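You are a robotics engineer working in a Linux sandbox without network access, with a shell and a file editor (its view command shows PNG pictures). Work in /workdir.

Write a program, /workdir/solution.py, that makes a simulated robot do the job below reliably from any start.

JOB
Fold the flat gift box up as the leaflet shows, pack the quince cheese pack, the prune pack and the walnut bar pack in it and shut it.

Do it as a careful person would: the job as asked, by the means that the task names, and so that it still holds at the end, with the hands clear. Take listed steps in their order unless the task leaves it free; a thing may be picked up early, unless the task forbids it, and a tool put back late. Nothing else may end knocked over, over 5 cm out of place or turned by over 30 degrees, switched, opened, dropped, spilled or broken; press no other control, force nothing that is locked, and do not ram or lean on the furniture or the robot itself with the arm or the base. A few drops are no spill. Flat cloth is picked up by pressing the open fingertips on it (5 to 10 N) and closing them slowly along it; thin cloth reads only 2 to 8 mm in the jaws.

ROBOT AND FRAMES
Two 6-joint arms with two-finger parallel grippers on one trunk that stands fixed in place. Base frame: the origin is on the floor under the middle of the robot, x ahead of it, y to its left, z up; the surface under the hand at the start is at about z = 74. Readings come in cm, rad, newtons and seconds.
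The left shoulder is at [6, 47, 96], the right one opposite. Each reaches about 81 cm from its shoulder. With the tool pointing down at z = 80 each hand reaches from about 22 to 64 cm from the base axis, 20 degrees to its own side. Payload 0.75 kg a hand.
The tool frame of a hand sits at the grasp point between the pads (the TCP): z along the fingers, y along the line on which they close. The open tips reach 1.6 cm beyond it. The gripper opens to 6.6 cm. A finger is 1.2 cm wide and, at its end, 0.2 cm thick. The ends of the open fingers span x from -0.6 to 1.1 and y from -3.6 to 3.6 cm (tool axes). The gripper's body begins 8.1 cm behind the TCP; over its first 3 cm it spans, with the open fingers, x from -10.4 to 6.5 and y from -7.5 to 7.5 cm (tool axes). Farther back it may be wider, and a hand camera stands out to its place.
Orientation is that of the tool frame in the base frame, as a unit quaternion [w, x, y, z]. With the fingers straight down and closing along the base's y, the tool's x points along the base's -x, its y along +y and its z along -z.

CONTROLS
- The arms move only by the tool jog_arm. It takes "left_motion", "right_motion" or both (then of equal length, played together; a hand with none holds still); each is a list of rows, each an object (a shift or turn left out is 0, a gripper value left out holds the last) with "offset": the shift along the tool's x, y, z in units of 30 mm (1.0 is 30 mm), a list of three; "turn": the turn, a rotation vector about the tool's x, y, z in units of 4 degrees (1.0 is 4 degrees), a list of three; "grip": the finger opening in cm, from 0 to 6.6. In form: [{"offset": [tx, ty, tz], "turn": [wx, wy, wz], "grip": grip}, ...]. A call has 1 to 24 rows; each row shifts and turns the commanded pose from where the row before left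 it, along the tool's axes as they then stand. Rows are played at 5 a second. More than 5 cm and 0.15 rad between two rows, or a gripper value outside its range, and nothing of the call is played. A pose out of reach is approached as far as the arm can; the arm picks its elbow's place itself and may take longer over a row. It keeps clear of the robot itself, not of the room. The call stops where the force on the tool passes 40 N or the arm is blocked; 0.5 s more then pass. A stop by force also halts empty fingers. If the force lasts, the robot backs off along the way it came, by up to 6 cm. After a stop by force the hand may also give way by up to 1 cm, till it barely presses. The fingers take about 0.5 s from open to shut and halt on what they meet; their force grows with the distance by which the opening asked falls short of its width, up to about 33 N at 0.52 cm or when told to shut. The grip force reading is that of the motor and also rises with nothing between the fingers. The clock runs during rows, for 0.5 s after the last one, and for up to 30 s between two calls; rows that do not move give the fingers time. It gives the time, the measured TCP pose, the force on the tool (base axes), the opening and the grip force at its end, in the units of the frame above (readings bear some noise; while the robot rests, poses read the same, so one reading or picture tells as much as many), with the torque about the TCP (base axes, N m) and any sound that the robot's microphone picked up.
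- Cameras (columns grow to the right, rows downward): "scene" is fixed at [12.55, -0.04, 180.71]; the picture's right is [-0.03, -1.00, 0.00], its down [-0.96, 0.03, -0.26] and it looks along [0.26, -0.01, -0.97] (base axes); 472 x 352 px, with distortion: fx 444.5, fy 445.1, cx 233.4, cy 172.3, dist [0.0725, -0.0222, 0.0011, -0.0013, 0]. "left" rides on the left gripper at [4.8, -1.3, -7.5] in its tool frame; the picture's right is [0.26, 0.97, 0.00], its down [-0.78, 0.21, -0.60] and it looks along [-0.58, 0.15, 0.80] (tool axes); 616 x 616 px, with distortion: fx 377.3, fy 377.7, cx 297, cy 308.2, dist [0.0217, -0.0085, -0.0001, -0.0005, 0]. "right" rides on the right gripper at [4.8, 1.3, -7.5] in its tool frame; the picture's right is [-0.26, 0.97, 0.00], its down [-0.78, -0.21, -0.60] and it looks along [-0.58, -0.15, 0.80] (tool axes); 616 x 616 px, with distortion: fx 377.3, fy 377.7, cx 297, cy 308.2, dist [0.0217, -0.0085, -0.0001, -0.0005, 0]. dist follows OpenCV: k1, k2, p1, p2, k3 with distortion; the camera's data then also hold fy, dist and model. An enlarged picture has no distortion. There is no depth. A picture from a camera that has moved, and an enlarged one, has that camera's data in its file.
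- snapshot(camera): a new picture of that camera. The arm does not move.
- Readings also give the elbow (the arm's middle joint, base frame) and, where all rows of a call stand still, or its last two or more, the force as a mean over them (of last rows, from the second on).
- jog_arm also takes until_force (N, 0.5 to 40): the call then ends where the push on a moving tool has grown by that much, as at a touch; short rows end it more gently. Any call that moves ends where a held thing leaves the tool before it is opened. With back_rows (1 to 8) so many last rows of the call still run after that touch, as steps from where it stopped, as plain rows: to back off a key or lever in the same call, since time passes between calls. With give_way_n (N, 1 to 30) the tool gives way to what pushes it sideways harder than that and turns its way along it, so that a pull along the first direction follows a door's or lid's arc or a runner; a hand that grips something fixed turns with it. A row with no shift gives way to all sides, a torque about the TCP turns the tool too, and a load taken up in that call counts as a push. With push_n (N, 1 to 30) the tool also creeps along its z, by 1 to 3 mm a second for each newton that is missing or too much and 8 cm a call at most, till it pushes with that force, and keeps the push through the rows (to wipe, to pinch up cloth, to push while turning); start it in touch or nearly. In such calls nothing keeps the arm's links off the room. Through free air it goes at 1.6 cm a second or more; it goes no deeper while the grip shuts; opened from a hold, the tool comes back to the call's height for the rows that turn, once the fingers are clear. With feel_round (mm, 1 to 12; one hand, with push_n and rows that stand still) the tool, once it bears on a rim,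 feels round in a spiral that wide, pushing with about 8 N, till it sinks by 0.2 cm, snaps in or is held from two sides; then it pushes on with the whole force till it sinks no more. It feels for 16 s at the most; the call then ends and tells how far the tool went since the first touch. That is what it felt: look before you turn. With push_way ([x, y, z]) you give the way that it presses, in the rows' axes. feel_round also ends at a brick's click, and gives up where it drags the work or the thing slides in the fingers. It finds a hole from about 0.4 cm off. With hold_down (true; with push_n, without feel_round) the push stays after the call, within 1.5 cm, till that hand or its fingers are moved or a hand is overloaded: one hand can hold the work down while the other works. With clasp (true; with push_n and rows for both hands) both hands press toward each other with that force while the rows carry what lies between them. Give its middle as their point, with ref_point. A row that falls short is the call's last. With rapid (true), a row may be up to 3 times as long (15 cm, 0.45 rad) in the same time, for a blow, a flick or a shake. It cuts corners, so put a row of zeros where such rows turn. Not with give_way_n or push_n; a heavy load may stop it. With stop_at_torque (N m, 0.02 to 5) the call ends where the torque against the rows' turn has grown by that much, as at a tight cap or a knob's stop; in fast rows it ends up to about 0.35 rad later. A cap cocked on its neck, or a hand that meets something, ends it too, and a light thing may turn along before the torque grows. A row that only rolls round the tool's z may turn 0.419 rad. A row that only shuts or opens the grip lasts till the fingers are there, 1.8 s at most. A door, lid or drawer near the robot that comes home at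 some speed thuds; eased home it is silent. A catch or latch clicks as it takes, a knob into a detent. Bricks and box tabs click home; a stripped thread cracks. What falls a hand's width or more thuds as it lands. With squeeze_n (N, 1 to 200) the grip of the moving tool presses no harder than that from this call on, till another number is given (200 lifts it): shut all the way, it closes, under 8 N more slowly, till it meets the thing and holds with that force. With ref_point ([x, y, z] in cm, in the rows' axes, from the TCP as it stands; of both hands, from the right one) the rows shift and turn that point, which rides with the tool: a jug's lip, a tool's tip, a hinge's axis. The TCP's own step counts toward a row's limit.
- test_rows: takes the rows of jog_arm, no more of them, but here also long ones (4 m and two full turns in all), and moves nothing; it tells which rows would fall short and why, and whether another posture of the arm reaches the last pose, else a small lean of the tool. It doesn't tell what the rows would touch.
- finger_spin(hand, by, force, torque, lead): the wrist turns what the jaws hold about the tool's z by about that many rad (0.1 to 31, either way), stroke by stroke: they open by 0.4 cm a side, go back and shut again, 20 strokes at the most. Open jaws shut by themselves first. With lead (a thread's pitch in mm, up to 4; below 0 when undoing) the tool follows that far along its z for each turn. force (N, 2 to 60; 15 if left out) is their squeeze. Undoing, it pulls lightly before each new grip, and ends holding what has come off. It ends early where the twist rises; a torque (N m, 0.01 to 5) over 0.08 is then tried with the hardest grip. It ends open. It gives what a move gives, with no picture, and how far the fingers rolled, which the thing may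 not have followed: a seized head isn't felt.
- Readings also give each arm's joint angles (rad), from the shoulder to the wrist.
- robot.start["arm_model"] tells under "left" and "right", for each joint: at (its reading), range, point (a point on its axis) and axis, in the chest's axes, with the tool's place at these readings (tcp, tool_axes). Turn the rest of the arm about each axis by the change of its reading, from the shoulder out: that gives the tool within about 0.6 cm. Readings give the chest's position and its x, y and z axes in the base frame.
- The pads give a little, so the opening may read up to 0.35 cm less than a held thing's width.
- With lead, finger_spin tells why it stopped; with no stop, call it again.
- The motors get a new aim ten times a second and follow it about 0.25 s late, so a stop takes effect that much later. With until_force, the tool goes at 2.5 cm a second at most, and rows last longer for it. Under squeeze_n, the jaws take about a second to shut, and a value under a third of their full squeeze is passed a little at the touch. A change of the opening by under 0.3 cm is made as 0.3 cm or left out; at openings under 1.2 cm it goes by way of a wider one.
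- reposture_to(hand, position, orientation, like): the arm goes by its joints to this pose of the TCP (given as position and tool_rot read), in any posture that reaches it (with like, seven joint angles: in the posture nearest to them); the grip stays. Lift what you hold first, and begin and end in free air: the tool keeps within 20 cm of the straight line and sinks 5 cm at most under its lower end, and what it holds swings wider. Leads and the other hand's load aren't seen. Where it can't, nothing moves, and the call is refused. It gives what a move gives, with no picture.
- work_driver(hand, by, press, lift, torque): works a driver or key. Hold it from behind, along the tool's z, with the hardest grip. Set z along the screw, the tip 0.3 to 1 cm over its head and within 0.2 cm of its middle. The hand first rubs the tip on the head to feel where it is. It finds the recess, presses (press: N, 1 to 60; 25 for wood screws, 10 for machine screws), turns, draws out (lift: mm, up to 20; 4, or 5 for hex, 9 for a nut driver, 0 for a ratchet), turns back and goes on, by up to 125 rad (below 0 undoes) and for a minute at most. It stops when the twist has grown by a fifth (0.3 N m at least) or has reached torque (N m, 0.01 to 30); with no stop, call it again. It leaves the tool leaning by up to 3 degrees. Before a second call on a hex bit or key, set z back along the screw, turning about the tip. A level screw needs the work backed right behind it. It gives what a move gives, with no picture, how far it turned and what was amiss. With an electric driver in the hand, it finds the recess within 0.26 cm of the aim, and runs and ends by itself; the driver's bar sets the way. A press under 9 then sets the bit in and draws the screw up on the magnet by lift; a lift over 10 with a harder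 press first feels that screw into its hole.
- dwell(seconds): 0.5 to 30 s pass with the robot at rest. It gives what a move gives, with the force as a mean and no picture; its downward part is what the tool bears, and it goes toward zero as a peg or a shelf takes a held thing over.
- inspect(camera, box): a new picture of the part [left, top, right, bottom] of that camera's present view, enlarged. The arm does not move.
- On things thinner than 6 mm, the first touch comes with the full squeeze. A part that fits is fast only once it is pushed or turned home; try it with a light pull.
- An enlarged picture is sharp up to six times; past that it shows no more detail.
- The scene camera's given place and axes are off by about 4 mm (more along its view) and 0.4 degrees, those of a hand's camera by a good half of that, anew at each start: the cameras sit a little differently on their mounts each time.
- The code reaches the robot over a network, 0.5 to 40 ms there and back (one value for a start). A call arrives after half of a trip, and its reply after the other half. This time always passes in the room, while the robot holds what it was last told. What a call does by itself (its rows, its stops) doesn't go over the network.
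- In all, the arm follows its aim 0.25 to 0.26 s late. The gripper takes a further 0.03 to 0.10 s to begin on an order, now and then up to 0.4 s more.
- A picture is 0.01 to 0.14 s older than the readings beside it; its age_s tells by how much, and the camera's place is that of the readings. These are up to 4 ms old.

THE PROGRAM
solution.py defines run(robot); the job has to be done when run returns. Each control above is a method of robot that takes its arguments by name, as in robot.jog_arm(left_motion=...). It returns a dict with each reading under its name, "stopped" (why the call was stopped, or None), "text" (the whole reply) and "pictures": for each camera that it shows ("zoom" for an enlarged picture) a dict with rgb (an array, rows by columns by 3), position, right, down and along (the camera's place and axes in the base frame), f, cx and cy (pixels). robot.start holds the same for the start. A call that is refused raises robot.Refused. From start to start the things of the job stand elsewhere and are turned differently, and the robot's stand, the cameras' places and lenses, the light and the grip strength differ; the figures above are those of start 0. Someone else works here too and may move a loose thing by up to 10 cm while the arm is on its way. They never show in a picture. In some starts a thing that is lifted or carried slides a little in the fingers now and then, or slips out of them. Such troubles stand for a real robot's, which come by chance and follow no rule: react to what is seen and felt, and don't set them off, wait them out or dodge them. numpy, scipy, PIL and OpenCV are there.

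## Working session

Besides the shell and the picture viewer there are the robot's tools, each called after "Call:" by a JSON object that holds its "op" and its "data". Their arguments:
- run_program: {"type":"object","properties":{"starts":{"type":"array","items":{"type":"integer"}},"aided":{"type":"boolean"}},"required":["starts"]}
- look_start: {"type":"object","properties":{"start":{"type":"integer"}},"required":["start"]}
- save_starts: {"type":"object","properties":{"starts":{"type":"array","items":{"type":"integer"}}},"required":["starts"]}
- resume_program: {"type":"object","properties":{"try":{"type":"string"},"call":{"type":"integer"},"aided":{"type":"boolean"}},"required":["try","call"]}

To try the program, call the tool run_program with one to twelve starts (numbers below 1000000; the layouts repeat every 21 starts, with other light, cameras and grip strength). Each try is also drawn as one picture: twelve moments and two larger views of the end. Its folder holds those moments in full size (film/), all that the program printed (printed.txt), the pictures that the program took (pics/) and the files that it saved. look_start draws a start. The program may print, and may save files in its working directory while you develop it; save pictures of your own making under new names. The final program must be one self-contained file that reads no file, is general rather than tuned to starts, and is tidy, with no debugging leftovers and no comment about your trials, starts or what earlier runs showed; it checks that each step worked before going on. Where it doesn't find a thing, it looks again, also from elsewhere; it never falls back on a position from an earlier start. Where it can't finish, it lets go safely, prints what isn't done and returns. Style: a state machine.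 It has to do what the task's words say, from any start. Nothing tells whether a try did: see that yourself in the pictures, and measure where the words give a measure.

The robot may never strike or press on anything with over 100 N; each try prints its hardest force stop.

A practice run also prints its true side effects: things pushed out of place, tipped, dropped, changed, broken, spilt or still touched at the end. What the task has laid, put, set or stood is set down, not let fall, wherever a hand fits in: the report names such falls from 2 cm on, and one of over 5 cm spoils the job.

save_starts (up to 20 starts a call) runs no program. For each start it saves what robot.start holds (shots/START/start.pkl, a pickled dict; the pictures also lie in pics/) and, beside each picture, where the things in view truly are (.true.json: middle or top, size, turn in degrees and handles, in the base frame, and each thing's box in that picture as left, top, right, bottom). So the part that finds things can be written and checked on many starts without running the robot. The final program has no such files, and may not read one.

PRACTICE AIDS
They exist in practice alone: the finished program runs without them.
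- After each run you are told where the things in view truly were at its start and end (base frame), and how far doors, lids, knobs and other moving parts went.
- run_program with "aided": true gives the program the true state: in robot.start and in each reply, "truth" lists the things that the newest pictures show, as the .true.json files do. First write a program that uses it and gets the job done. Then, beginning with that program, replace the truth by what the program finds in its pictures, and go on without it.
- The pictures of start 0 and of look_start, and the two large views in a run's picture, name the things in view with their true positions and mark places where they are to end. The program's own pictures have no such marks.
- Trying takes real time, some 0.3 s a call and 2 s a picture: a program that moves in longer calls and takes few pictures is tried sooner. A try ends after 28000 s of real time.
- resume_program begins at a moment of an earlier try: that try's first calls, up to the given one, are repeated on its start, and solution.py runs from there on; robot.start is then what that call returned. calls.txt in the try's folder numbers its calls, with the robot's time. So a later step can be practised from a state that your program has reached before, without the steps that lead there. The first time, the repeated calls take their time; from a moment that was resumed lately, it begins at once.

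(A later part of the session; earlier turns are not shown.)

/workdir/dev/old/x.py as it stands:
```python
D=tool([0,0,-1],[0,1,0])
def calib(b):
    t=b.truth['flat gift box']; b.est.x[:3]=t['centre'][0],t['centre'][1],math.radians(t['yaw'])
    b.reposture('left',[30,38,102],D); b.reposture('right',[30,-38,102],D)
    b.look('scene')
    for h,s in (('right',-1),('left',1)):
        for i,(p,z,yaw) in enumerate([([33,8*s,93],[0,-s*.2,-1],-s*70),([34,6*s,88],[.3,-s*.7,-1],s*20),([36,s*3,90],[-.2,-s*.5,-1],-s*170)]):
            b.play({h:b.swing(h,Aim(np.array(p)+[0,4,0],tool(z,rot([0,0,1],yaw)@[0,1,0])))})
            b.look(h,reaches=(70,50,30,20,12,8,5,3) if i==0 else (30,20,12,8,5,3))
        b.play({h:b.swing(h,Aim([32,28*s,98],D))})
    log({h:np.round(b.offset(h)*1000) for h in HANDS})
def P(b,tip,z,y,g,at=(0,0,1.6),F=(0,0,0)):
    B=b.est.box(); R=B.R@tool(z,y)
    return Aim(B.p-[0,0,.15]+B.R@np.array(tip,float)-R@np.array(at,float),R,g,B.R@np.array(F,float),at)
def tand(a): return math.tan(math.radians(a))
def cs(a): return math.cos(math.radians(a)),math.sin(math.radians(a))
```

```bash
cd /workdir/dev; cat see.py plan.py
```

```text
HINGES = [n for n in PANELS if n != 'base']
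SLOTS = [[(s * 2.9, -8.69), (s * 6.55, -8.69), (s * 6.55, -8.22), (s * 2.9, -8.22)][::-s] for s in (1, -1)]
def inside(poly, x, y):
    poly = np.asarray(poly); ax, ay = poly[:, 0, None], poly[:, 1, None]
    bx, by = np.roll(ax, -1, 0), np.roll(ay, -1, 0)
    cross = ((ay > y) != (by > y)) & (x < (bx - ax) * (y - ay) / (by - ay + 1e-12) + ax)
    return cross.sum(0) % 2 == 1
def rim_samples(gap=0.45):
    """Points along the panels' edges: panel, place, outward normal, and whether a crease runs there."""
    rows = []
    for k, (name, (_, _, _, poly)) in enumerate(PANELS.items()):
        for loop in [poly] + (SLOTS if name == 'base' else []):
            for a, b in zip(loop, loop[1:] + loop[:1]):
                a, b = np.array(a), np.array(b); L = np.linalg.norm(b - a)
                n = np.array([b[1] - a[1], a[0] - b[0]]) / L
                m = max(1, int(L / gap))
                if L > 0.6: rows += [(k, *(a + (b - a) * (i + .5) / m), *n) for i in range(m)]
    rows = np.array(rows); k = rows[:, 0].astype(int); P, N = rows[:, 1:3], rows[:, 3:5]
    other = np.full(len(k), -1)
    for j, (_, _, _, poly) in enumerate(PANELS.values()):
        other[inside(poly, *(P + N * 0.06).T) & (k != j)] = j
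    other[(k == 0) & (np.abs(P[:, 0]) < 7) & (np.abs(P[:, 1]) < 9)] = -1
    return k, P, N, other
RIM = rim_samples()
class Box:
    def __init__(self, x, y, yaw, z=74.15):
        self.p = np.array([x, y, z], float); self.R = Rz(yaw); self.ang = {n: 0.0 for n in HINGES}
    def copy(self):
        b = Box(0, 0, 0); b.p, b.R, b.ang = self.p.copy(), self.R.copy(), dict(self.ang); return b
    @property
    def yaw(self): return math.atan2(self.R[1, 0], self.R[0, 0])
    def frames(self):
        f = panel_frames(self.ang)
        return np.array([self.R @ f[n][0] for n in PANELS]), np.array([self.p + self.R @ f[n][1] for n in PANELS])
    def point(self, name, x, y, z=0.0):
        R, t = panel_frames(self.ang)[name]
        return self.p + self.R @ (R @ [x, y, z] + t)
class View:
    """A picture with its camera's place (p, R), which the estimate keeps up to date."""
    def __init__(self, pic, cam, q=None, tool=None):
        self.pic, self.cam, self.q, self.tool = pic, cam, q, tool
        self.R0 = Rot.from_matrix(np.column_stack([pic['right'], pic['down'], pic['along']])).as_matrix(); self.p0 = np.array(pic['position'], float)
        self.p, self.R = self.p0, self.R0
        rgb = cv2.GaussianBlur(pic['rgb'].astype(np.float32), (0, 0), 0.8) + 6
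        self.warm = np.log(rgb[..., 0] / rgb[..., 2]); self.light = np.log(rgb[..., 0] + rgb[..., 1])
        self.h, self.w = self.warm.shape
    def place(self): return self.p, self.R
    def project(self, P):
        C = (np.atleast_2d(P) - self.p) @ self.R; pic = self.pic
        z = np.maximum(C[:, 2], 0.5); x, y = C[:, 0] / z, C[:, 1] / z
        if 'dist' in pic:
            k1, k2, p1, p2, k3 = pic['dist']; r2 = np.minimum(x * x + y * y, 2.0); k = 1 + r2 * (k1 + r2 * (k2 + r2 * k3))
            x, y = x * k + 2 * p1 * x * y + p2 * (r2 + 2 * x * x), y * k + p1 * (r2 + 2 * y * y) + 2 * p2 * x * y
        return np.column_stack([pic['f'] * x + pic['cx'], pic.get('fy', pic['f']) * y + pic['cy']])
    def rays(self, u):
        pic = self.pic; u = np.atleast_2d(np.asarray(u, float))
        K = np.array([[pic['f'], 0, pic['cx']], [0, pic.get('fy', pic['f']), pic['cy']], [0, 0, 1]])
        xy = cv2.undistortPoints(u[:, None, :], K, np.array(pic.get('dist', np.zeros(5)), float))[:, 0]
        return np.column_stack([xy, np.ones(len(xy))]) @ self.place()[1].T
    def on_plane(self, u, z):
        p = self.place()[0]; d = self.rays(u)
        return p + d * ((z - p[2]) / d[:, 2])[:, None]
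    def sample(self, img, u):
        u = u.astype(np.float32)
        return cv2.remap(img, u[..., 0], u[..., 1], cv2.INTER_LINEAR, borderMode=cv2.BORDER_REPLICATE)
def ray_hits(Rs, ts, eye, P):
    """For each panel, the fraction of the way from eye to P at which the ray passes through it (inf if it doesn't)."""
    out = np.full((len(Rs), len(P)), np.inf)
    for j, (_, _, _, poly) in enumerate(PANELS.values()):
        o = (eye - ts[j]) @ Rs[j]; d = (P - eye) @ Rs[j]
        s = -o[2] / np.where(np.abs(d[:, 2]) < 1e-9, 1e-9, d[:, 2])
        ok = (s > 0) & inside(poly, o[0] + s * d[:, 0], o[1] + s * d[:, 1])
        out[j, ok] = s[ok]
    return out
def visible_rim(box, view):
    """The rim points in sight: panel, place in it, picture point, picture normal, and whether card lies behind."""
    k, P, N, other = RIM; Rs, ts = box.frames(); eye, cam = view.place()
    L = np.column_stack([P, np.zeros(len(P))]); W = np.einsum('nij,nj->ni', Rs[k], L) + ts[k]
    out = np.einsum('nij,nj->ni', Rs[k][:, :, :2], N); up = Rs[k][:, :, 2]; along = np.cross(up, out)
    side = np.cross(along, W - eye); side /= np.linalg.norm(side, axis=1)[:, None]
    side *= np.sign((side * out).sum(1))[:, None]
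    L[:, 2] = np.sign((side * up).sum(1)) * CARD / 2; W = W + up * L[:, 2:]
    u = view.project(W); n = view.project(W + side * 0.05) - u; t = view.project(W + along * 0.05) - u
    t /= np.linalg.norm(t, axis=1)[:, None] + 1e-9; t = np.column_stack([t[:, 1], -t[:, 0]]); n = t * np.sign((t * n).sum(1))[:, None]
    ok = ((W - eye) @ cam[:, 2] > 3) & (u > 4).all(1) & (u[:, 0] < view.w - 5) & (u[:, 1] < view.h - 5)
    depth = np.linalg.norm(W - eye, axis=1)
    hits = ray_hits(Rs, ts, eye, W + side * 0.1); hits[k, np.arange(len(k))] = np.inf
    ok &= ~((hits.min(0) - 1) * depth < -0.25)
    backed = np.isfinite(ray_hits(Rs, ts, eye, W + side * 0.2)).any(0) | np.isfinite(ray_hits(Rs, ts, eye, W + side * 0.6)).any(0)
    bent = np.abs((Rs[k][:, :, 2] * Rs[other][:, :, 2]).sum(1)) < 0.8
    ok &= (other < 0) | (bent & (~backed | (other > k)))
    ok &= ~(backed & (np.abs(hits.min(0) - 1) * depth < 0.5) & (other < 0) & (np.abs(up[:, 2]) > 0.95))
    return k[ok], L[ok], u[ok], n[ok], backed[ok]
def find_edges(view, u, n, backed, reach):
    """Seeks the card's edge along each normal; gives the offset in pixels and a weight."""
    s = np.arange(-reach - 3, reach + 4, 1.0); line = u[:, None, :] + n[:, None, :] * s[None, :, None]
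    warm, light = view.sample(view.warm, line), view.sample(view.light, line)
    mid = slice(3, -3); near = np.exp(-0.5 * (s[mid] / (0.8 * reach + 1)) ** 2)
    drop = warm[:, 2:-4] - warm[:, 4:-2]
    clear = (warm[:, :-6] > 0.1) & (warm[:, 6:] < -0.1) & (warm[:, :-6] - warm[:, 6:] > 0.45)
    step = np.abs(light[:, 2:-4] - light[:, 4:-2])
    both = (warm[:, :-6] > 0.25) & (warm[:, 6:] > 0.25) & (step > 0.04)
    raw = np.where(backed[:, None], step, drop)
    score = np.where(backed[:, None], np.minimum(step, 0.3) * both, drop * clear) * near
    score *= (line[:, mid] > 2).all(2) & (line[:, mid, 0] < view.w - 3) & (line[:, mid, 1] < view.h - 3)
    score[:, 1:-1] *= (raw[:, 1:-1] >= raw[:, :-2]) & (raw[:, 1:-1] >= raw[:, 2:]); score[:, [0, -1]] = 0
    i = np.clip(score.argmax(1), 1, score.shape[1] - 2); r = np.arange(len(u))
    a, b, c = raw[r, i - 1], raw[r, i], raw[r, i + 1]
    off = s[mid][i] + np.clip(0.5 * (a - c) / np.minimum(a - 2 * b + c, -1e-6), -0.5, 0.5)
    return off, (score[r, i] > 0) * np.where(backed, 0.4, 1.0)
PLACE, ANGLES, SCENE = slice(0, 3), slice(3, 17), slice(17, 23)
OFFSET = {'left': slice(23, 29), 'right': slice(41, 47)}
MOUNT = {'left': slice(29, 35), 'right': slice(47, 53)}
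LOCAL = {'left': slice(35, 41), 'right': slice(53, 59)}
LOCAL_SD = np.repeat([0.08, 0.003], 3)
BELOW = {n: [k for k, m in enumerate(PANELS) if n in (m, PANELS[m][0], PANELS[m][0] and PANELS[PANELS[m][0]][0], PANELS[m][0] and PANELS[PANELS[m][0]][0] and PANELS[PANELS[PANELS[m][0]][0]][0])] for n in HINGES}
class Estimate:
    """The box's place and folds, with the errors of the arms' readings and of the cameras' places: mean x, covariance C."""
    def __init__(self, table=74.0):
        self.x = np.zeros(59); sd = np.zeros(59); self.table = table
        sd[PLACE] = 3, 3, 0.1; sd[ANGLES] = 0.2; sd[SCENE] = 0.4, 0.4, 0.6, 0.007, 0.007, 0.007
        for h in OFFSET:
            sd[OFFSET[h]] = 0.012, 0.006, 0.008, 0.055, 0.03, 0.06; sd[MOUNT[h]] = np.repeat([0.2, 0.004], 3); sd[LOCAL[h]] = LOCAL_SD
        self.C = np.diag(sd ** 2); self.seen_at = {}
    def box(self, x=None):
        x = self.x if x is None else x
        b = Box(*x[PLACE], self.table + CARD / 2); b.ang = dict(zip(HINGES, x[ANGLES])); return b
    def index(self, name): return 3 + HINGES.index(name)
    def reset(self, i, value, sd):
        if value is not None: self.x[i] = value
        self.C[i, :] = self.C[:, i] = 0; self.C[i, i] = sd ** 2
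    def expect(self, sd=5.0, **angles):
        for name, a in angles.items(): self.reset(self.index(name), a, sd)
    def loosen(self, cm, deg):
        self.C[PLACE, PLACE] += np.diag([cm, cm, math.radians(deg)]) ** 2
    def sd(self, name): return math.sqrt(self.C[self.index(name), self.index(name)])
    def kept(self, h, q):
        if h not in self.seen_at: return 0.0
        return math.exp(-np.sum(((q - self.seen_at[h]) / [0.3, 0.3, 0.5, 0.7, 0.7, 1.0]) ** 2))
    def true_pose(self, h, q, x=None, kept=None):
        x = self.x if x is None else x; e = x[LOCAL[h]] * (self.kept(h, q) if kept is None else kept)
        p, R = fk(h, q + x[OFFSET[h]])
        return p + e[:3], rotv(e[3:]) @ R
    def camera(self, view, x):
        if view.cam == 'scene': return view.p0 + x[SCENE][:3], rotv(x[SCENE][3:]) @ view.R0
        p, R = self.true_pose(view.cam, view.q, x, 1.0); m = x[MOUNT[view.cam]]; p0, R0 = view.tool
        return p + R @ (R0.T @ (view.p0 - p0) + m[:3]), R @ rotv(m[3:]) @ R0.T @ view.R0
    def admit(self, view):
        h = view.cam
        if h != 'scene':
            k = self.kept(h, view.q); s = LOCAL[h]; self.seen_at[h] = view.q
            self.x[s] *= k; self.C[s, :] *= k; self.C[:, s] *= k; self.C[s, s] += np.diag(LOCAL_SD ** 2) * (1 - k * k + 0.01)
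        view.p, view.R = self.camera(view, self.x)
        return view
    def slopes(self, view, x, box, k, W, n):
        """How far each rim point W of panel k moves along its picture normal n for each unknown."""
        u = view.project(W)
        g = np.column_stack([((view.project(W + 0.01 * e) - u) * n).sum(1) / 0.01 for e in np.eye(3)])
        J = np.zeros((len(W), len(x))); J[:, :2] = g[:, :2]; J[:, 2] = np.cross(W - box.p, g)[:, 2]
        Rs, ts = box.frames()
        for j, name in enumerate(HINGES):
            _, pt, ax, _ = PANELS[name]; m = np.isin(k, BELOW[name])
            J[m, 3 + j] = np.cross(W[m] - Rs[j + 1] @ [*pt, 0] - ts[j + 1], g[m]) @ (Rs[j + 1] @ [*ax, 0]) * math.pi / 180
        G = -np.column_stack([g, np.cross(W - view.p, g)])
        h = view.cam
        for i in np.r_[SCENE] if h == 'scene' else np.r_[OFFSET[h], MOUNT[h], LOCAL[h]]:
            y = x.copy(); y[i] += 1e-4; p, R = self.camera(view, y)
            J[:, i] = G @ np.r_[p - view.p, logR(R @ view.R.T)] / 1e-4
        return J
    def scan(self, views, x, name, low, high):
        """The angle of one fold at which most of the rim beyond it lies on edges in the pictures."""
        x, angles, scores = x.copy(), np.arange(low, high + 1, 3.0), []
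        for a in angles:
            x[self.index(name)] = a; box = self.box(x); score = 0
            for w in views:
                k, _, u, n, backed = visible_rim(box, w); m = np.isin(k, BELOW[name])
                if m.any():
                    off, wt = find_edges(w, u[m], n[m], backed[m], 7)
                    score += (wt * np.exp(-(off / 4.5) ** 2) - 0.15 * (1 - 0.6 * backed[m])).sum()
            scores.append(score)
        return angles[np.argmax(scores)], max(scores)
    def fit(self, views, reaches=(20, 12, 8, 5, 4, 3), x=None, skip=()):
        """Fits everything to the card's edges in these views; gives mean, covariance and the share of the rim that matched."""
        x = (self.x if x is None else x).copy(); info = np.linalg.inv(self.C)
        for reach in reaches:
            box = self.box(x); found = []
            for w in views:
                w.p, w.R = self.camera(w, x)
                k, L, u, n, backed = visible_rim(box, w)
                keep = ~np.isin(k, skip); k, L, u, n, backed = k[keep], L[keep], u[keep], n[keep], backed[keep]
                if len(k) == 0: continue
                r = max(3, int(reach * (0.5 if w.cam == 'scene' and 'dist' in w.pic else 1)))
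                off, wt = find_edges(w, u, n, backed, r)
                found.append((w, k, L, u + n * off[:, None], n, wt * (~backed | (reach <= 12)), backed, r))
            for inner in range(3):
                box = self.box(x); Rs, ts = box.frames(); H = info.copy(); g = info @ (self.x - x); good = total = 0
                for w, k, L, target, n, wt, backed, r in found:
                    w.p, w.R = self.camera(w, x); W = np.einsum('nij,nj->ni', Rs[k], L) + ts[k]
                    miss = ((w.project(W) - target) * n).sum(1); J = self.slopes(w, x, box, k, W, n)
                    weight = wt / (1 + (miss / max(1.0, r / (2 + 2 * inner))) ** 2) ** 2 / (3 * max(1, r / 6)) ** 2
                    H += J.T @ (J * weight[:, None]); g -= J.T @ (weight * miss); w.match = (k, target, miss, wt, backed)
                    good += (wt * (np.abs(miss) < 1.5)).sum(); total += (1 - 0.6 * backed).sum()
                x += np.linalg.solve(H, g)
        for w in views: w.p, w.R = self.camera(w, x)
        C = np.linalg.inv(H)
        return x, (C + C.T) / 2, good / max(total, 1), good
HANDS = ('left', 'right')
OTHER = {'left': 'right', 'right': 'left'}
TABLE, TIP = 74.0, 1.6
UP = np.array([0.0, 0.0, 1.0])
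PLATE_EDGE, PLATE_Z = 17.3, (84.0, 88.0)
HAND_BALLS = np.array([[0, -5.4, -9, 2.9], [0, -1.8, -9, 2.9], [0, 1.8, -9, 2.9], [0, 5.4, -9, 2.9], [5, 0, -8.3, 2.0],
                       [-8.3, 0, -11.3, 2.9], [-4, 0, -11.5, 2.2], [0, 0, -13, 3.0], [0, 0, -17, 3.3], [0, 0, -20, 3.7]])
FINGER_BALLS = np.array([[0, 0.25, 0.9, 0.6], [0, 0.55, -0.8, 1.15], [0, 1.0, -3.0, 1.8], [0, 1.5, -5.6, 2.4]])
FINGERS = 2 * len(FINGER_BALLS)


class Aim:
    """A pose of the TCP, the opening, and the force that the point `at` (tool axes) is to exert there."""

    def __init__(self, p, R, grip=None, force=(0, 0, 0), at=(0, 0, TIP)):
        self.p, self.R, self.grip = np.array(p, float), R, grip
        self.force, self.at = np.array(force, float), np.array(at, float)

    def moved(self, shift, grip=None, force=(0, 0, 0)):
        return Aim(self.p + shift, self.R, self.grip if grip is None else grip, force, self.at)


def finger_edges(grip, sides=(1, -1)):
    """Points along the long edges of the tapering fingers, in tool axes."""
    u = np.arange(0, 6.5, 0.1)
    return np.vstack([np.column_stack([a * (0.6 + 0.3 * u), s * (grip / 2 + t * (0.2 + 0.4 * u)), TIP - u])
                      for s in sides for a in (1, -1) for t in (0, 1)])


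def arm_balls(h, q, grip):
    """Balls (x, y, z, radius) that cover the fingers, the hand and the forearm, in this order."""
    p, R, _, pts = fk(h, q, True)
    finger = FINGER_BALLS + [0, grip / 2, 0, 0]
    local = np.vstack([finger, finger * [1, -1, 1, 1], HAND_BALLS])
    along = np.linspace(0.15, 1, 7)[:, None]
    centres = np.vstack([p + local[:, :3] @ R.T, pts[3] + along * (pts[2] - pts[3])])
    return np.column_stack([centres, np.r_[local[:, 3], 4.2, 4.2, [3.6] * 5]])


def gap(a, b):
    return np.min(np.linalg.norm(a[:, None, :3] - b[None, :, :3], axis=2) - a[:, None, 3] - b[None, :, 3])


def slab_gap(balls, low, high):
    return np.min(np.linalg.norm(np.maximum(np.maximum(low - balls[:, :3], balls[:, :3] - high), 0), axis=1) - balls[:, 3])


def box_gap(balls, box):
    """How far the balls stay from the panels, each taken as the rectangle round it."""
    Rs, ts = box.frames()
    local = np.einsum('pbi,pij->pbj', balls[None, :, :3] - ts[:, None], Rs)
    out = np.maximum(np.maximum(PANEL_LOW[:, None] - local, local - PANEL_HIGH[:, None]), 0)
    return np.min(np.linalg.norm(out, axis=2) - balls[:, 3])


PANEL_LOW = np.array([[*np.min(p[3], 0), -CARD / 2] for p in PANELS.values()])
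PANEL_HIGH = np.array([[*np.max(p[3], 0), CARD / 2] for p in PANELS.values()])


class Room:
    """What stands round the work: the robot's own plate, the table and the leaflet."""

    def __init__(self):
        self.near_edge = PLATE_EDGE
        self.foot = None

    def leaflet_gap(self, balls):
        if self.foot is None:
            return 99.0
        a, b = self.foot
        along = unit(b - a)
        back = np.array([along[1], -along[0]])
        s, d = (balls[:, :2] - a) @ along, (balls[:, :2] - a) @ back
        z = balls[:, 2] - TABLE
        front = z * math.sin(0.33) - d * math.cos(0.33)
        beside = np.maximum(-s, s - np.linalg.norm(b - a))
        return np.min(np.maximum(np.maximum(front, beside), z - 27) - balls[:, 3])

    def gap(self, balls):
        plate = slab_gap(balls, np.array([-99, -99, PLATE_Z[0]]), np.array([PLATE_EDGE, 99, PLATE_Z[1]]))
        table = np.min(balls[FINGERS:, 2] - balls[FINGERS:, 3]) - TABLE
        return min(plate + 0.7, table, self.leaflet_gap(balls) - 0.3)


def ease(h, q):
    """How far a posture is from the ends of the arm's reach and of its joints, weighed like centimetres."""
    stretch = math.sqrt(UPPER ** 2 + FORE ** 2 + 2 * UPPER * FORE * math.cos(q[2] - UPPER_BEND))
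    return min(59.6 - stretch, 12 * np.min(q - LIMITS[:, 0] - 0.08), 12 * np.min(LIMITS[:, 1] - q - 0.08), 10 * (q[4] - 0.25))


def swept(h, aims, room, box=None, start=None):
    """The least room that a hand has at these aims, and the balls that it fills there."""
    q, least, balls = start, 99.0, []
    for a in aims:
        q = ik(h, a.p, a.R, q)
        if q is None:
            return -99.0, None
        balls.append(arm_balls(h, q, 6.6 if a.grip is None else a.grip))
        least = min(least, ease(h, q), room.gap(balls[-1]))
        if box is not None:
            least = min(least, box_gap(balls[-1][FINGERS:], box) + 0.5)
    return least, np.vstack(balls)
```

```bash
cd /workdir/dev; cat arms.py
```

```text
STIFF = np.array([80.0, 165.0, 130.0, 22.0, 35.0, 18.0])
SLACK = np.array([0.006, 0.012, 0.006, 0.006, 0.003, 0.007])
SAG = np.array([0, 0.042, 0.031, 0.03, 0.06, 0])
DOWN = tool([0, 0, -1], [0, 1, 0])
SIDE = {'left': 1, 'right': -1}


class Setback(Exception):
    """A step did not go as planned."""


class Arms:
    """Moves the soft arms to true poses: allows for their sag, friction and reading errors, and for wanted forces."""

    def __init__(self, robot):
        self.robot, self.last = robot, robot.start
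        self.est, self.room = Estimate(), Room()
        self.sent, self.aim, self.q = {}, {}, {}
        self.slack = {h: np.zeros(6) for h in HANDS}
        self.bias = {h: np.zeros(6) for h in HANDS}
        for h in HANDS:
            self.adopt(h)

    def call(self, control, **args):
        reply = getattr(self.robot, control)(**args)
        if 'left_position' in reply:
            self.last = reply
        return reply

    def read(self, h):
        return np.array(self.last[h + '_position'], float), qmat(self.last[h + '_tool_rot'])

    def read_joints(self, h):
        q = np.delete(np.array(self.last[h + '_joint angles'], float), 2)
        exact = ik(h, *self.read(h), q)
        return q if exact is None else exact

    def opening(self, h):
        return self.last[h + '_gripper_width']

    def posture(self, h):
        return self.read_joints(h) + self.est.x[OFFSET[h]]

    def pose(self, h):
        return fk(h, self.posture(h))

    def balls(self, h):
        return arm_balls(h, self.posture(h), self.opening(h))

    def miss(self, h):
        (p, R), a = self.pose(h), self.aim[h]
        return p - a.p + (R - a.R) @ a.at

    def adopt(self, h):
        self.sent[h], self.q[h], self.aim[h] = self.read(h), self.posture(h), Aim(*self.pose(h))
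        self.slack[h][:] = 0

    def reposture(self, h, p, R):
        self.call('reposture_to', hand=h, position=[float(v) for v in p], orientation=matq(R))
        self.adopt(h)
        self.sent[h] = (np.array(p, float), R)

    def command(self, h, a):
        """The pose to be sent so that the hand comes to the aim."""
        q = ik(h, a.p, a.R, self.q[h])
        if q is None or (q < LIMITS[:, 0]).any() or (q > LIMITS[:, 1]).any():
            raise Setback('a pose is out of reach')
        self.bias[h] *= math.exp(-np.abs(q - self.q[h]).max() / 0.6)
        self.slack[h] = np.clip(self.slack[h] + 3 * (q - self.q[h]), -SLACK, SLACK)
        self.q[h] = q
        _, _, axes, pts = fk(h, q, True)
        torque = np.cross(axes, a.p + a.R @ a.at - pts) @ a.force / 100
        sag = SAG * (np.cross(axes, a.p - a.R[:, 2] * 10 - pts) @ [0, 0, -0.01])
        return fk(h, q - self.est.x[OFFSET[h]] + self.slack[h] + self.bias[h] - sag + torque / STIFF)

    def play(self, aims, **options):
        """Sends both hands through their lists of aims, a row or more for each."""
        rows, sent = {h: [] for h in aims}, dict(self.sent)
        for i in range(max(len(v) for v in aims.values())):
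            steps = {}
            for h, seq in aims.items():
                a = seq[min(i, len(seq) - 1)]
                (p, R), (p2, R2) = sent[h], self.command(h, a)
                steps[h], sent[h] = (R, p2 - p, logR(R.T @ R2), a.grip), (p2, R2)
            n = max(math.ceil(max(np.linalg.norm(d) / 4.5, np.linalg.norm(w) / 0.14, 1)) for _, d, w, _ in steps.values())
            for h, (R, d, w, grip) in steps.items():
                for j in range(n):
                    row = {'offset': ((R @ rotv(w * j / n)).T @ d / n / 3).tolist(), 'turn': (np.degrees(w) / n / 4).tolist()}
                    rows[h].append(row if grip is None else dict(row, grip=float(grip)))
        self.sent = sent
        self.aim.update({h: seq[-1] for h, seq in aims.items()})
        for k in range(0, len(rows[h]), 24):
            reply = self.call('jog_arm', **{h + '_motion': v[k:k + 24] for h, v in rows.items()}, **options)
            if reply['stopped'] or 'out of reach' in reply['text']:
                for h in aims:
                    self.adopt(h)
                raise Setback(reply['stopped'] or 'a row fell short')

    @staticmethod
    def between(a, way, step=2.5, turn=5.5):
        """Aims in short steps from a through the way, each leg straight for its point `at`."""
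        out = []
        for b in way:
            w, start, end = logR(a.R.T @ b.R), a.p + a.R @ b.at, b.p + b.R @ b.at
            n = math.ceil(max(1, np.linalg.norm(end - start) / step, math.degrees(np.linalg.norm(w)) / turn,
                              np.linalg.norm(b.force - a.force) / 6) - 1e-6)
            for t in np.arange(1, n + 1) / n:
                R = a.R @ rotv(w * t)
                grip = b.grip if None in (a.grip, b.grip) else a.grip + (b.grip - a.grip) * t
                out.append(Aim(start + (end - start) * t - R @ b.at, R, grip, a.force + (b.force - a.force) * t, b.at))
            a = b
        return out

    def go(self, ways, step=2.5, turn=5.5, **options):
        self.play({h: self.between(self.aim[h], way, step, turn) for h, way in ways.items()}, **options)

    def settle(self, h, tolerance=0.15):
        """Corrects what the hand still misses of its aim, in free air."""
        for _ in range(2):
            if np.linalg.norm(self.miss(h)) < tolerance:
                return
            d = self.q[h] - self.posture(h)
            self.bias[h] += 0.6 * d
            self.slack[h] = np.clip(self.slack[h] + d * (np.abs(d) > 0.0015), -SLACK, SLACK)
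            self.play({h: [self.aim[h]]})

    def dwell(self, seconds):
        self.call('dwell', seconds=seconds)

    def home(self, h):
        return Aim([33, 36 * SIDE[h], 102], DOWN, 6.6)

    def route(self, h, stops, grip):
        """Aims along straight lines in joint space through these postures."""
        out, a = [], self.q[h]
        for b in stops:
            n = int(np.max(np.abs(b - a) / [0.055, 0.055, 0.07, 0.12, 0.12, 0.135])) + 1
            out += [Aim(*fk(h, a + (b - a) * (i + 1) / n), grip) for i in range(n)]
            a = b
        return out

    def raised(self, h, a, height):
        """The posture of an aim lifted to this height, drawn toward the shoulder as far as reach demands."""
        q = ik(h, a.p, a.R)
        inward = unit((MIRROR[h] @ SHOULDER - a.p) * [1, 1, 0])
        for d in range(0, 20, 2):
            up = ik(h, a.p + UP * max(0, height - a.p[2]) + inward * d, a.R, q)
            if up is not None and ease(h, up) > 0.5:
                return up
        return q

    def travel(self, h, goal):
        """Takes a hand through free air to an aim, by the shortest of several ways that has room."""
        end = ik(h, goal.p, goal.R)
        if end is None:
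            raise Setback('a pose is out of reach')
        here, home = Aim(*fk(h, self.q[h])), ik(h, self.home(h).p, DOWN)
        ways = [[end]]
        for height in (86, 92, 100):
            a, b = self.raised(h, here, height), self.raised(h, goal, height)
            ways += [[a, end], [b, end], [a, b, end], [a, np.r_[home[:5], a[5]], np.r_[home[:5], b[5]], b, end]]
        other, box, best = self.balls(OTHER[h]), self.est.box(), None
        grip = self.opening(h) if goal.grip is None else goal.grip
        for stops in ways:
            aims = self.route(h, stops, goal.grip)
            rooms, q = [], self.q[h]
            for a in [here] + aims:
                q = ik(h, a.p, a.R, q)
                balls = arm_balls(h, q, grip)
                rooms.append(min(2.0, self.room.gap(balls), gap(balls, other), box_gap(balls, box), balls[:FINGERS, 2].min() - TABLE - 3))
            k = np.arange(len(rooms))
            wanted = np.minimum(2.0, np.minimum(rooms[0] + 0.3 * k, rooms[-1] + 0.3 * k[::-1]))
            cost = len(aims) + 100 * max(0, np.max(wanted - rooms) - 0.3)
            if best is None or cost < best[0]:
                best = cost, aims
            if cost == len(aims):
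                break
        self.play({h: best[1][:-1] + [goal]})
```

```bash
cd /workdir/dev; cat job.py dbg.py x.py e1.py; cat mk l v off.py
```

```text
X, Y = np.array([1.0, 0, 0]), np.array([0, 1.0, 0])
EAR_POINT = {'far_fe': (13.5, -12.3), 'near_fe': (-13.5, -12.3), 'far_be': (13.5, 12.3), 'near_be': (-13.5, 12.3)}


def tand(a):
    return math.tan(math.radians(a))


def polar(a):
    return math.cos(math.radians(a)), math.sin(math.radians(a))


def leaning(toward, angle):
    """The direction of fingers whose hand leans toward a level direction."""
    c, s = polar(angle)
    return -c * UP - s * unit(toward)


class Job(Arms):
    def __init__(self, robot):
        super().__init__(robot)
        self.holding = {}

    # ---- seeing

    def view(self, cam, region=None):
        if region is None:
            pic = self.call('snapshot', camera=cam)['pictures'][cam]
        else:
            pic = self.call('inspect', camera=cam, box=[int(v) for v in region])['pictures']['zoom']
        return self.est.admit(View(pic, cam) if cam == 'scene' else View(pic, cam, self.read_joints(cam), self.read(cam)))

    def overhead(self, points):
        """An enlarged scene picture of these points of the box frame."""
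        box, whole = self.est.box(), self.est.admit(self.whole)
        u = whole.project(box.p + np.array(points, float) @ box.R.T)
        size = np.array([whole.w, whole.h])
        half = size * np.clip(np.max((np.ptp(u, axis=0) + 24) / size), 0.17, 1) / 2
        middle = np.clip((u.min(0) + u.max(0)) / 2, half, size - half)
        return self.view('scene', np.r_[middle - half, middle + half])

    def look(self, views, reaches=(20, 12, 8, 5, 4, 3), **seek):
        """Updates the estimate from these views; the folds in seek are sought between two angles."""
        est = self.est
        views = [self.view(w) if isinstance(w, str) else w for w in views]
        x = est.fit(views, reaches, skip=[k for name in seek for k in BELOW[name]])[0] if seek else est.x
        for name, (low, high) in seek.items():
            angle, _ = est.scan(views, x, name, low, high)
            est.expect(4, **{name: angle})
            x[est.index(name)] = angle
        est.x, est.C, share, good = est.fit(views, (8, 5, 4, 3) if seek else reaches, x)
        self.seen('+'.join(w.cam[0] for w in views), share, good)
        return share

    def angle(self, name):
        return self.est.x[self.est.index(name)]

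    # ---- aims in the box's frame

    def place(self, point, z, y, grip, at=(0, 0, TIP), force=(0, 0, 0)):
        """The aim that puts the tool's point `at` on a point of the box's frame, whose heights count from the table."""
        box = self.est.box()
        R = box.R @ tool(z, y)
        return Aim(box.p - UP * CARD / 2 + box.R @ np.array(point, float) - R @ np.array(at, float), R, grip, box.R @ np.array(force, float), at)

    def against(self, name, angles, point, z, y, grip, finger=0, depth=1.2, push=0.0, clear=0.0):
        """The aim at which a finger (0: both) touches a panel's outer face, reaching past a point of its edge."""
        Rp, tp = panel_frames(dict(self.est.box().ang, **angles))[name]
        R, at = tool(z, y), np.array([0, finger * grip / 2, TIP])
        tip = Rp @ [*point, 0] + tp + depth * R[:, 2]
        pts = (tip + (finger_edges(grip, (finger,) if finger else (1, -1)) - at) @ R.T - tp) @ Rp
        over = pts[inside(PANELS[name][3], pts[:, 0], pts[:, 1]), 2]
        tip = tip - Rp[:, 2] * ((over.max() if len(over) else 0) + CARD / 2 + clear)
        return self.place(tip + UP * CARD / 2, z, y, grip, at, Rp[:, 2] * push)

    def toward_shoulder(self, h, point):
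        box = self.est.box()
        return unit(((MIRROR[h] @ SHOULDER - box.p) @ box.R - np.array([point[0], point[1], 0])) * [1, 1, 0])

    def presses(self, h, spots, grip=5.0):
        """Aims for pressing on the base with both fingertips, the handier ones first."""
        for lean in (25, 35, 15, 45):
            for swing in (0, 30, -30, 60, -60):
                for spot in spots:
                    toward = rot(UP, swing) @ self.toward_shoulder(h, spot)
                    yield self.place([*spot, CARD + 0.6 * polar(lean)[1]], leaning(toward, lean), np.cross(UP, toward) * -1, grip)

    def choose(self, h, options, way, spots=None, box=None):
        """The first option whose way has room, with a press for the other hand at one of spots(option)."""
        best, box = (-99.0, None, None), box or self.est.box()
        for option in options:
            room, balls = swept(h, way(*option), self.room, box)
            if room <= best[0]:
                continue
            if spots is None:
                g = OTHER[h]
                trials = [(min(room, gap(balls, self.balls(g)) - 0.3), option, None)]
            else:
                trials = self.beside(OTHER[h], spots(*option), balls, box, room, option)
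            for trial in trials:
                if trial[0] > best[0]:
                    best = trial
                if best[0] >= min(room, 0.8):
                    break
            if best[0] >= 0.8:
                break
        log('   choose', h, round(best[0], 1), best[1], '' if best[2] is None else f1(np.r_[(best[2].p + best[2].R[:, 2] * TIP - box.p) @ box.R, best[2].R[:, 2] @ box.R]))
        if best[0] < -0.6:
            raise Setback('no room for the hands')
        return best[1], best[2]

    def beside(self, g, spots, balls, box, room, option):
        for press in self.presses(g, spots):
            own, filled = swept(g, [press, press.moved(UP * 6)], self.room, box)
            if filled is not None:
                yield min(room, own, gap(balls, filled) - 0.3), option, press

    def hold(self, h, press, force=11):
        self.travel(h, press.moved(UP * 6))
        self.go({h: [press.moved(UP * 1.0), press.moved(0, force=-3 * UP), press.moved(0, force=-force * UP)]}, step=2)
        self.holding[h] = self.aim[h]

    def let_go(self, h):
        if self.holding.pop(h, None) is not None:
            self.go({h: [self.aim[h].moved(0), self.aim[h].moved(UP * 6)]}, step=2)

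    def braced(self, h, force):
        """The holding aim of the other hand, set against a push of this one."""
        a = self.holding[OTHER[h]]
        return a.moved(0, force=a.force - 0.75 * force * [1, 1, 0])

    # ---- folding

    def edge_aim(self, edge, lean, flip, angle, push=0.0, lift=0.0, out=0.0, high=0.0):
        """The outer fingertip on a flat panel's edge as it swings up, pushing toward its crease."""
        crease, outward, length, along = edge
        c, s = polar(angle)
        radial, tangent = c * outward + s * UP, c * UP - s * outward
        z = -UP - outward * tand(5) - along * tand(lean)
        point = crease + (length + out) * radial + UP * (0.05 + 0.6 * polar(abs(lean))[1] * 0.5 + high)
        return self.place(point, z, flip * outward, 6.6, (0, flip * 3.3, TIP), lift * tangent - push * radial)

    def prise_way(self, edge, lean, flip, top):
        return [self.edge_aim(edge, lean, flip, 0, out=0.8, high=6), self.edge_aim(edge, lean, flip, 0, out=1.0),
                self.edge_aim(edge, lean, flip, top), self.edge_aim(edge, lean, flip, top - 10, out=1.5)]

    def prise(self, h, edge, lean, flip, top, push=8.5, lift=3.5):
        """Lifts a flat panel by the friction of a fingertip that pushes on its edge."""
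        def aim(*args, **kw):
            return self.edge_aim(edge, lean, flip, *args, **kw)
        self.travel(h, aim(0, out=0.9, high=6))
        self.look([h])
        self.go({h: [aim(0, out=0.9, high=1.5)]})
        self.est.loosen(0.1, 0.3)
        self.look([h])
        self.go({h: [aim(0, out=0.7, high=0.5), aim(0, lift=-3, out=0.7)]})
        self.show('down', h)
        g = OTHER[h]
        for part in (0.55, 1):
            a = aim(0, push * part, -3)
            self.go({h: [a], g: [self.braced(h, a.force)]})
        self.show('in', h)
        angles = np.linspace(0, top, 24)
        way = [aim(a, push, min(lift, lift * a / top * 2.5)) for a in angles]
        self.play({h: way, g: [self.braced(h, a.force) for a in way]})
        self.show('up', h)
        self.go({h: [aim(top, out=0.3), aim(top - 10, out=1.5)], g: [self.holding[g]]})
        self.est.loosen(0.4, 1.5)

    def side_push(self, name, place, lean, flip, angle, **kw):
        s = 1 if name == 'far' else -1
        depth = min(1.2 + max(0, angle - 90) / 65, 5.07 * polar(min(angle, 90))[1] - 0.3)
        return self.against(name, {name: angle}, (s * 13.72, place), -UP - s * X * tand(10) - Y * tand(lean), flip * s * X, 3.6, flip, max(depth, 0.3), **kw)

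    def fold_side(self, name, h='left'):
        s = 1 if name == 'far' else -1
        def edge(place):
            return np.array([s * 8.65, place, 0]), s * X, 5.07, Y
        def way(place, lean, flip):
            return self.prise_way(edge(place), lean, flip, 55) + [self.side_push(name, place, lean, flip, a) for a in (25, 90, 135)]
        options = [(place, lean, flip) for lean in (4, 10, 0, -6) for place in (0, 3, -3, 6, -6) for flip in (-s, s)]
        (place, lean, flip), press = self.choose(h, options, way, lambda place, *_: [(-s * d, place + e) for e in (0, -2) for d in (2, 4)])
        self.hold(OTHER[h], press, 13)
        if self.angle(name) < 12:
            self.prise(h, edge(place), lean, flip, 55)
            self.look([h], **{name: (0, 45)})
        a = self.angle(name)
        if a < 12:
            raise Setback('the side did not come up')
        def push(angle, **kw):
            return self.side_push(name, place, lean, flip, angle, **kw)
        self.go({h: [push(a).moved(self.est.box().R @ X * s * 1.0), push(a)] + [push(b, push=min(2.5, (b - a) / 10)) for b in np.linspace(a, 134, 20)]})
        self.show('over', h)
        self.dwell(10)
        self.go({h: [push(b) for b in np.linspace(134, 72, 10)] + [push(72).moved(UP * 5)]})
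        self.est.loosen(0.3, 1)
        self.est.expect(8, **{name: 80})
        self.look([h, self.overhead([[s * 3, -15, 0], [s * 14, 15, 5]])], **{name: (15, 100)})
        self.let_go(OTHER[h])

    def ear_push(self, name, lean, roll, angle, **kw):
        h = self.ear_hand(name)
        point = EAR_POINT[name]
        toward = self.toward_shoulder(h, point)
        return self.against(name, {name: angle}, point, leaning(toward, lean), rot(UP, roll) @ np.cross(toward, UP), 0.0, 0, 1.5, **kw)

    def ear_hand(self, name):
        return 'right' if name.endswith('fe') else 'left'

    def fold_ear(self, name, top=145):
        h = self.ear_hand(name)
        def way(lean, roll):
            return [self.ear_push(name, lean, roll, a, clear=c) for a, c in ((0, 1.2), (60, 0), (100, 0), (top, 0))]
        options = [(lean, roll) for lean in (10, 20, 30, 0, 40, -10) for roll in (0, 45, -45, 90, -90, 135, -135)]
        y = -math.copysign(1, EAR_POINT[name][1])
        (lean, roll), press = self.choose(h, options, way, lambda *_: [(0, 2 * y), (0, 5 * y), (-EAR_POINT[name][0] / 5, 4 * y)])
        self.hold(OTHER[h], press, 9)
        def push(angle, **kw):
            return self.ear_push(name, lean, roll, angle, **kw)
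        a = self.angle(name)
        self.travel(h, push(a, clear=1.2).moved(UP * 4))
        self.look([h])
        self.go({h: [push(a, clear=1.2)] + [push(b, push=min(1, (b - a) / 60)) for b in np.linspace(a, top, 20)]})
        self.show('ear', h)
        self.dwell(8)
        self.go({h: [push(b) for b in np.linspace(top, 70, 10)] + [push(70).moved(UP * 6)]})
        self.est.loosen(0.3, 1)
        self.est.expect(8, **{name: 80})
        x, y = EAR_POINT[name]
        self.look([h, self.overhead([[0, y * 0.3, 0], [x, y * 1.2, 5]])], **{name: (0, 110)})
        self.let_go(OTHER[h])

    def drag(self, h, x, y, yaw):
        """Slides the box under two pressing fingertips to another place."""
        box = self.est.box()
        def carried(a, t):
            turn = Rz((yaw - box.yaw) * t)
            p = box.p + turn @ (a.p - box.p) + t * np.array([x - box.p[0], y - box.p[1], 0])
            return Aim(p, turn @ a.R, a.grip, a.force)
        presses = list(self.presses(h, [(0, 0), (0, 5 * SIDE[h])], 6.6))
        (k,), _ = self.choose(h, [(k,) for k in range(len(presses))], lambda k: [carried(presses[k], t) for t in (0, 0.5, 1)])
        self.hold(h, presses[k], 5)
        self.go({h: [carried(self.aim[h], t) for t in np.linspace(0.1, 1, 10)]}, step=1.5, turn=3)
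        self.show('dragged', h)
        self.let_go(h)
        self.est.x[PLACE] = x, y, yaw
        self.est.loosen(1, 3)
import pickle, base64
class Dbg(Job):
    def __init__(self, robot):
        self.truth = {}; self.n = 0; self.lines = []
        if 'RESUME' in globals():
            self.robot = robot
            d = pickle.loads(base64.b64decode(RESUME[1]))
            class R: start = d['last']
            Job.__init__(self, R); self.robot = robot
            self.est.__dict__.update(d.pop('est')); self.room.__dict__.update(d.pop('room'))
            for h, a in d.pop('aim').items(): self.aim[h].__dict__.update(a)
            w = d.pop('whole'); self.whole = View(dict(w, rgb=np.zeros(w['shape'], np.uint8)), 'scene'); self.holding = {h: Aim(**a) for h, a in d.pop('holding').items()}
            self.__dict__.update(d); self.resumed = RESUME[0]
        else:
            Job.__init__(self, robot); self.resumed = None
        self.note(robot.start, 'start', {})
    def note(self, r, control, args):
        with open('trace.pkl', 'ab') as f: pickle.dump((self.n, dict(self.sent), {k: v for k, v in r.items() if k != 'pictures'}, {h: (a.p, a.R, a.force) for h, a in self.aim.items()}, control, self.est.x.copy()), f)
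        for x in r.get('truth') or []: self.truth[x['name'].replace('flat gift box ', '')] = dict(x, seen=self.n)
        odd = [l for l in r['text'].split('\n') if l and l.split(':')[0] not in r and 'times; it has' not in l]
        if odd: log('  ODD', self.n, odd)
        if r.get('stopped'): log('  STOP', self.n, r['stopped'][:150])
        for key in r:
            if 'sound' in key or 'heard' in key: log('  SOUND', self.n, r[key])
        if control in ('snapshot', 'inspect'):
            cam = args['camera']; pic = r['pictures'][cam if control == 'snapshot' else 'zoom']
            with open(f'pic{self.n}.pkl', 'wb') as f: pickle.dump(dict(pic, rgb=cv2.imencode('.png', pic['rgb'])[1], cam=cam + ('' if control == 'snapshot' else '_zoom'), est=dict(self.est.__dict__)), f)
    def call(self, control, **args):
        r = Job.call(self, control, **args); self.n += 1; self.note(r, control, args); return r
    def save(self, name):
        d = {k: v for k, v in self.__dict__.items() if k not in ('robot', 'last', 'est', 'aim', 'room', 'resumed', 'whole', 'holding')}
        d['whole'] = dict(self.whole.pic, rgb=None, shape=self.whole.pic['rgb'].shape); d['holding'] = {h: a.__dict__ for h, a in self.holding.items()}
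        d.update(est=self.est.__dict__, room=self.room.__dict__, aim={h: a.__dict__ for h, a in self.aim.items()}, last={k: v for k, v in self.last.items() if k != 'pictures'})
        with open(f'ck_{name}.pkl', 'wb') as f: pickle.dump(d, f)
        log('CK', name, self.n, 't=%d' % self.last['clock'])
    def true_angles(self): return {SHORT[k]: v['now'] for k, v in self.truth.items() if 'now' in v}
    def angs(self, every=False):
        now = {SHORT[k] + ('' if v['seen'] == self.n else '?'): round(v['now']) for k, v in sorted(self.truth.items()) if 'now' in v}
        old = getattr(self, 'shown', {}); self.shown = {k.strip('?'): v for k, v in now.items()}
        return ' '.join(f'{k}={v}' for k, v in now.items() if (every and v) or old.get(k.strip('?'), 0) != v)
    def boxs(self):
        v = self.truth.get('flat gift box')
        if v is None: return ''
        s = f"box={v['centre'][0]},{v['centre'][1]},{v['yaw']:.0f}" + (f" tilt {v['tilt']}" if v['tilt'] else '') + ('' if v['seen'] == self.n else '?')
        old = getattr(self, 'shownbox', ''); self.shownbox = s
        return '' if s == old else s
    def show(self, tag='', hs=''):
        s = f'[{self.n}] {tag}'; B = self.est.box()
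        for h in ([hs] if hs in HANDS else HANDS if hs else []):
            p, R = self.pose(h); a = self.aim[h]
            s += f' {h[0]}:{f1((p+R@a.at-B.p+[0,0,.15])@B.R,1)} e={f1(self.miss(h)@B.R,1)} F={[round(v) for v in self.last[h+"_force"]]} g={self.opening(h)}'
        log(s.replace(', ', ','), self.angs(), self.boxs())
    def seen(self, tag, share, good):
        E = self.est; T = self.true_angles(); v = self.truth.get('flat gift box')
        bad = {n: f'{a:.0f}/{T[n]:.0f}' for n, a in E.box().ang.items() if n in T and abs(a - T[n]) > 3}
        d = f1(np.r_[E.x[:2] - v['centre'][:2], math.degrees(E.x[2]) - v['yaw']]) if v else f1(np.r_[E.x[:2], math.degrees(E.x[2])])
        log(f'[{self.n}] look {tag} {share:.2f} {good:.0f} d={d}'.replace(', ', ','), ('WRONG ' + str(bad).replace("'", '')) if bad else '', self.angs() if T else {n: round(a) for n, a in E.box().ang.items() if abs(a) > 2}, self.boxs())
        if CHEAT:
            for n in bad: E.expect(2, **{n: T[n]})
CHEAT = False
def calib(b):
    t=b.truth['flat gift box']; b.est.x[:3]=t['centre'][0],t['centre'][1],math.radians(t['yaw'])
    for h in HANDS: b.reposture(h,b.home(h).p,DOWN)
    b.whole=b.view('scene'); b.look([b.whole])
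    for h,s in (('right',-1),('left',1)):
        for i,(p,z,yaw) in enumerate([([33,8*s,93],[0,-s*.2,-1],-s*70),([34,6*s,88],[.3,-s*.7,-1],s*20),([36,s*3,90],[-.2,-s*.5,-1],-s*170)]):
            b.travel(h,Aim(np.array(p)+[0,4,0],tool(z,rot([0,0,1],yaw)@[0,1,0])))
            b.look([h],reaches=(70,50,30,20,12,8,5,3) if i==0 else (30,20,12,8,5,3))
        b.travel(h,b.home(h))
CHEAT=True
def run(robot):
    b = Dbg(robot)
    b.room.foot=np.array([[51.5,-17.],[60.2,24.]])
    calib(b)
    b.drag('right',37,8,0); b.look(['right','scene'],reaches=(30,20,12,8,5,3)); b.save('cal')
    b.fold_side('far'); b.save('far')
    b.fold_side('near'); b.save('near')
    for n in ('far_be','near_be','far_fe','near_fe'):
        b.fold_ear(n); b.save(n)
#!/usr/bin/env python3
import sys,glob,base64,pickle,py_compile,os
os.chdir('/workdir/dev'); a=sys.argv[1:]
src='\n\n'.join(open(f).read() for f in ['base.py','kin.py','model.py','see.py','plan.py','arms.py','job.py','dbg.py']+[x for x in a if x.endswith('.py')])
rest=[x for x in a if not x.endswith('.py')]
if rest:
    f=sorted(glob.glob(f'/workdir/runs/{rest[0].zfill(3)}*/ck_{rest[1]}.pkl'))[-1]; raw=open(f,'rb').read()
    src+=f'\nRESUME=({rest[1]!r},{base64.b64encode(raw)!r})\n'; print('resume',f.split('/')[-2],'call',pickle.loads(raw)['n'])
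src+='''
_run=run
def run(robot):
    import traceback
    try: _run(robot)
    except Exception: log(traceback.format_exc()[-700:])
'''
open('../solution.py','w').write(src); py_compile.compile('../solution.py',doraise=True)
cat $(ls -d /workdir/runs/* | tail -1)/log.txt
#!/usr/bin/env python3
import sys,glob,os
exec(open('/workdir/dev/off.py').read())
a=sys.argv[1:]; run=None; W=460
while a and a[0][0] in 'rw':
    if a[0][0]=='r': run=int(a[0][1:])
    else: W=int(a[0][1:])
    a=a[1:]
ns=picns(run)
if a: ns=[n for x in a for n in ns if int(x.split('-')[0])<=n<=int(x.split('-')[-1])]
ims=[]
for n in ns:
    p=picn(n,run); im=p['rgb']; s=W/max(im.shape[:2]); ims.append((cv2.resize(im,None,fx=s,fy=s,interpolation=cv2.INTER_AREA),f'{n} {p["cam"]}'))
Hh=max(i.shape[0] for i,_ in ims); out=[]
for im,n in ims:
    o=np.zeros((Hh,W,3),np.uint8); o[:im.shape[0],:min(W,im.shape[1])]=im[:,:W]; cv2.putText(o,n,(4,16),0,.55,(255,255,0),2); out.append(o)
sheet(out,min(len(out),max(1,1900//W)))
print(rundir(run),ns)
import sys,json,pickle,glob
sys.path.insert(0,'/workdir/dev')
for _f in ('base','kin','model','see','plan','arms','job'): exec(open(f'/workdir/dev/{_f}.py').read())
def load(f):
    d=json.load(open(f.replace('.png','.json')))
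    for k in ('position','right','down','along','dist'):
        if k in d: d[k]=np.array(d[k],float)
    d['rgb']=cv2.imread(f)[...,::-1].copy(); return d
def sheet(ims,cols,path='/tmp/a.png',size=None):
    if size: ims=[cv2.resize(i,size,interpolation=cv2.INTER_AREA) for i in ims]
    ims=list(ims)
    while len(ims)%cols: ims.append(ims[0]*0)
    cv2.imwrite(path,np.vstack([np.hstack(ims[i:i+cols]) for i in range(0,len(ims),cols)])[...,::-1])

def rundir(n=None):
    if isinstance(n,str): return '/workdir/runs/'+n
    return sorted(glob.glob('/workdir/runs/*'))[-1] if n is None else glob.glob('/workdir/runs/%03d*'%n)[0]
def trace(n=None):
    out=[]
    with open(rundir(n)+'/trace.pkl','rb') as f:
        while True:
            try:
                t=pickle.load(f)
                if out and 'left_position' not in t[2]: t[2].update({k:v for k,v in out[-1][2].items() if k not in t[2]})
                out.append(t)
            except EOFError: return out

def picn(n,run=None):
    d=pickle.load(open(rundir(run)+f'/pic{n}.pkl','rb')); d['rgb']=cv2.imdecode(d['rgb'],-1); return d
def picns(run=None): return sorted(int(f.split('pic')[-1][:-4]) for f in glob.glob(rundir(run)+'/pic*.pkl'))

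def draw(box,w):
    im=w.pic['rgb'].copy(); k,L,u,n,backed=visible_rim(box,w)
    for p,b in zip(u,backed): cv2.circle(im,tuple(np.round(p).astype(int)),1,(0,255,255) if b else (255,0,0),-1)
    if hasattr(w,'match'):
        k,t,r,wt,bk=w.match
        for p in t[(wt>0)&(np.abs(r)<1.5)]: cv2.circle(im,tuple(np.round(p).astype(int)),1,(0,255,0),-1)
    return im
def truebox(r,box=None):
    T={x['name'].replace('flat gift box ',''):x for x in r['truth']}
    if 'flat gift box' not in T: return box
    c=T['flat gift box']['centre']; b=Box(c[0],c[1],math.radians(T['flat gift box']['yaw']))
    for k,x in T.items():
        if 'now' in x: b.ang[SHORT[k]]=x['now']
    return b

def mkview(n,T,run=None):
    p=picn(n,run); h=p['cam'].split('_')[0]; r=T[n][2]
    if h=='scene': return View(p,h)
    tl=(np.array(r[h+'_position']),qmat(r[h+'_tool_rot'])); q=ik(h,*tl,joints(r,h))
    return View(p,h,q,tl)
```

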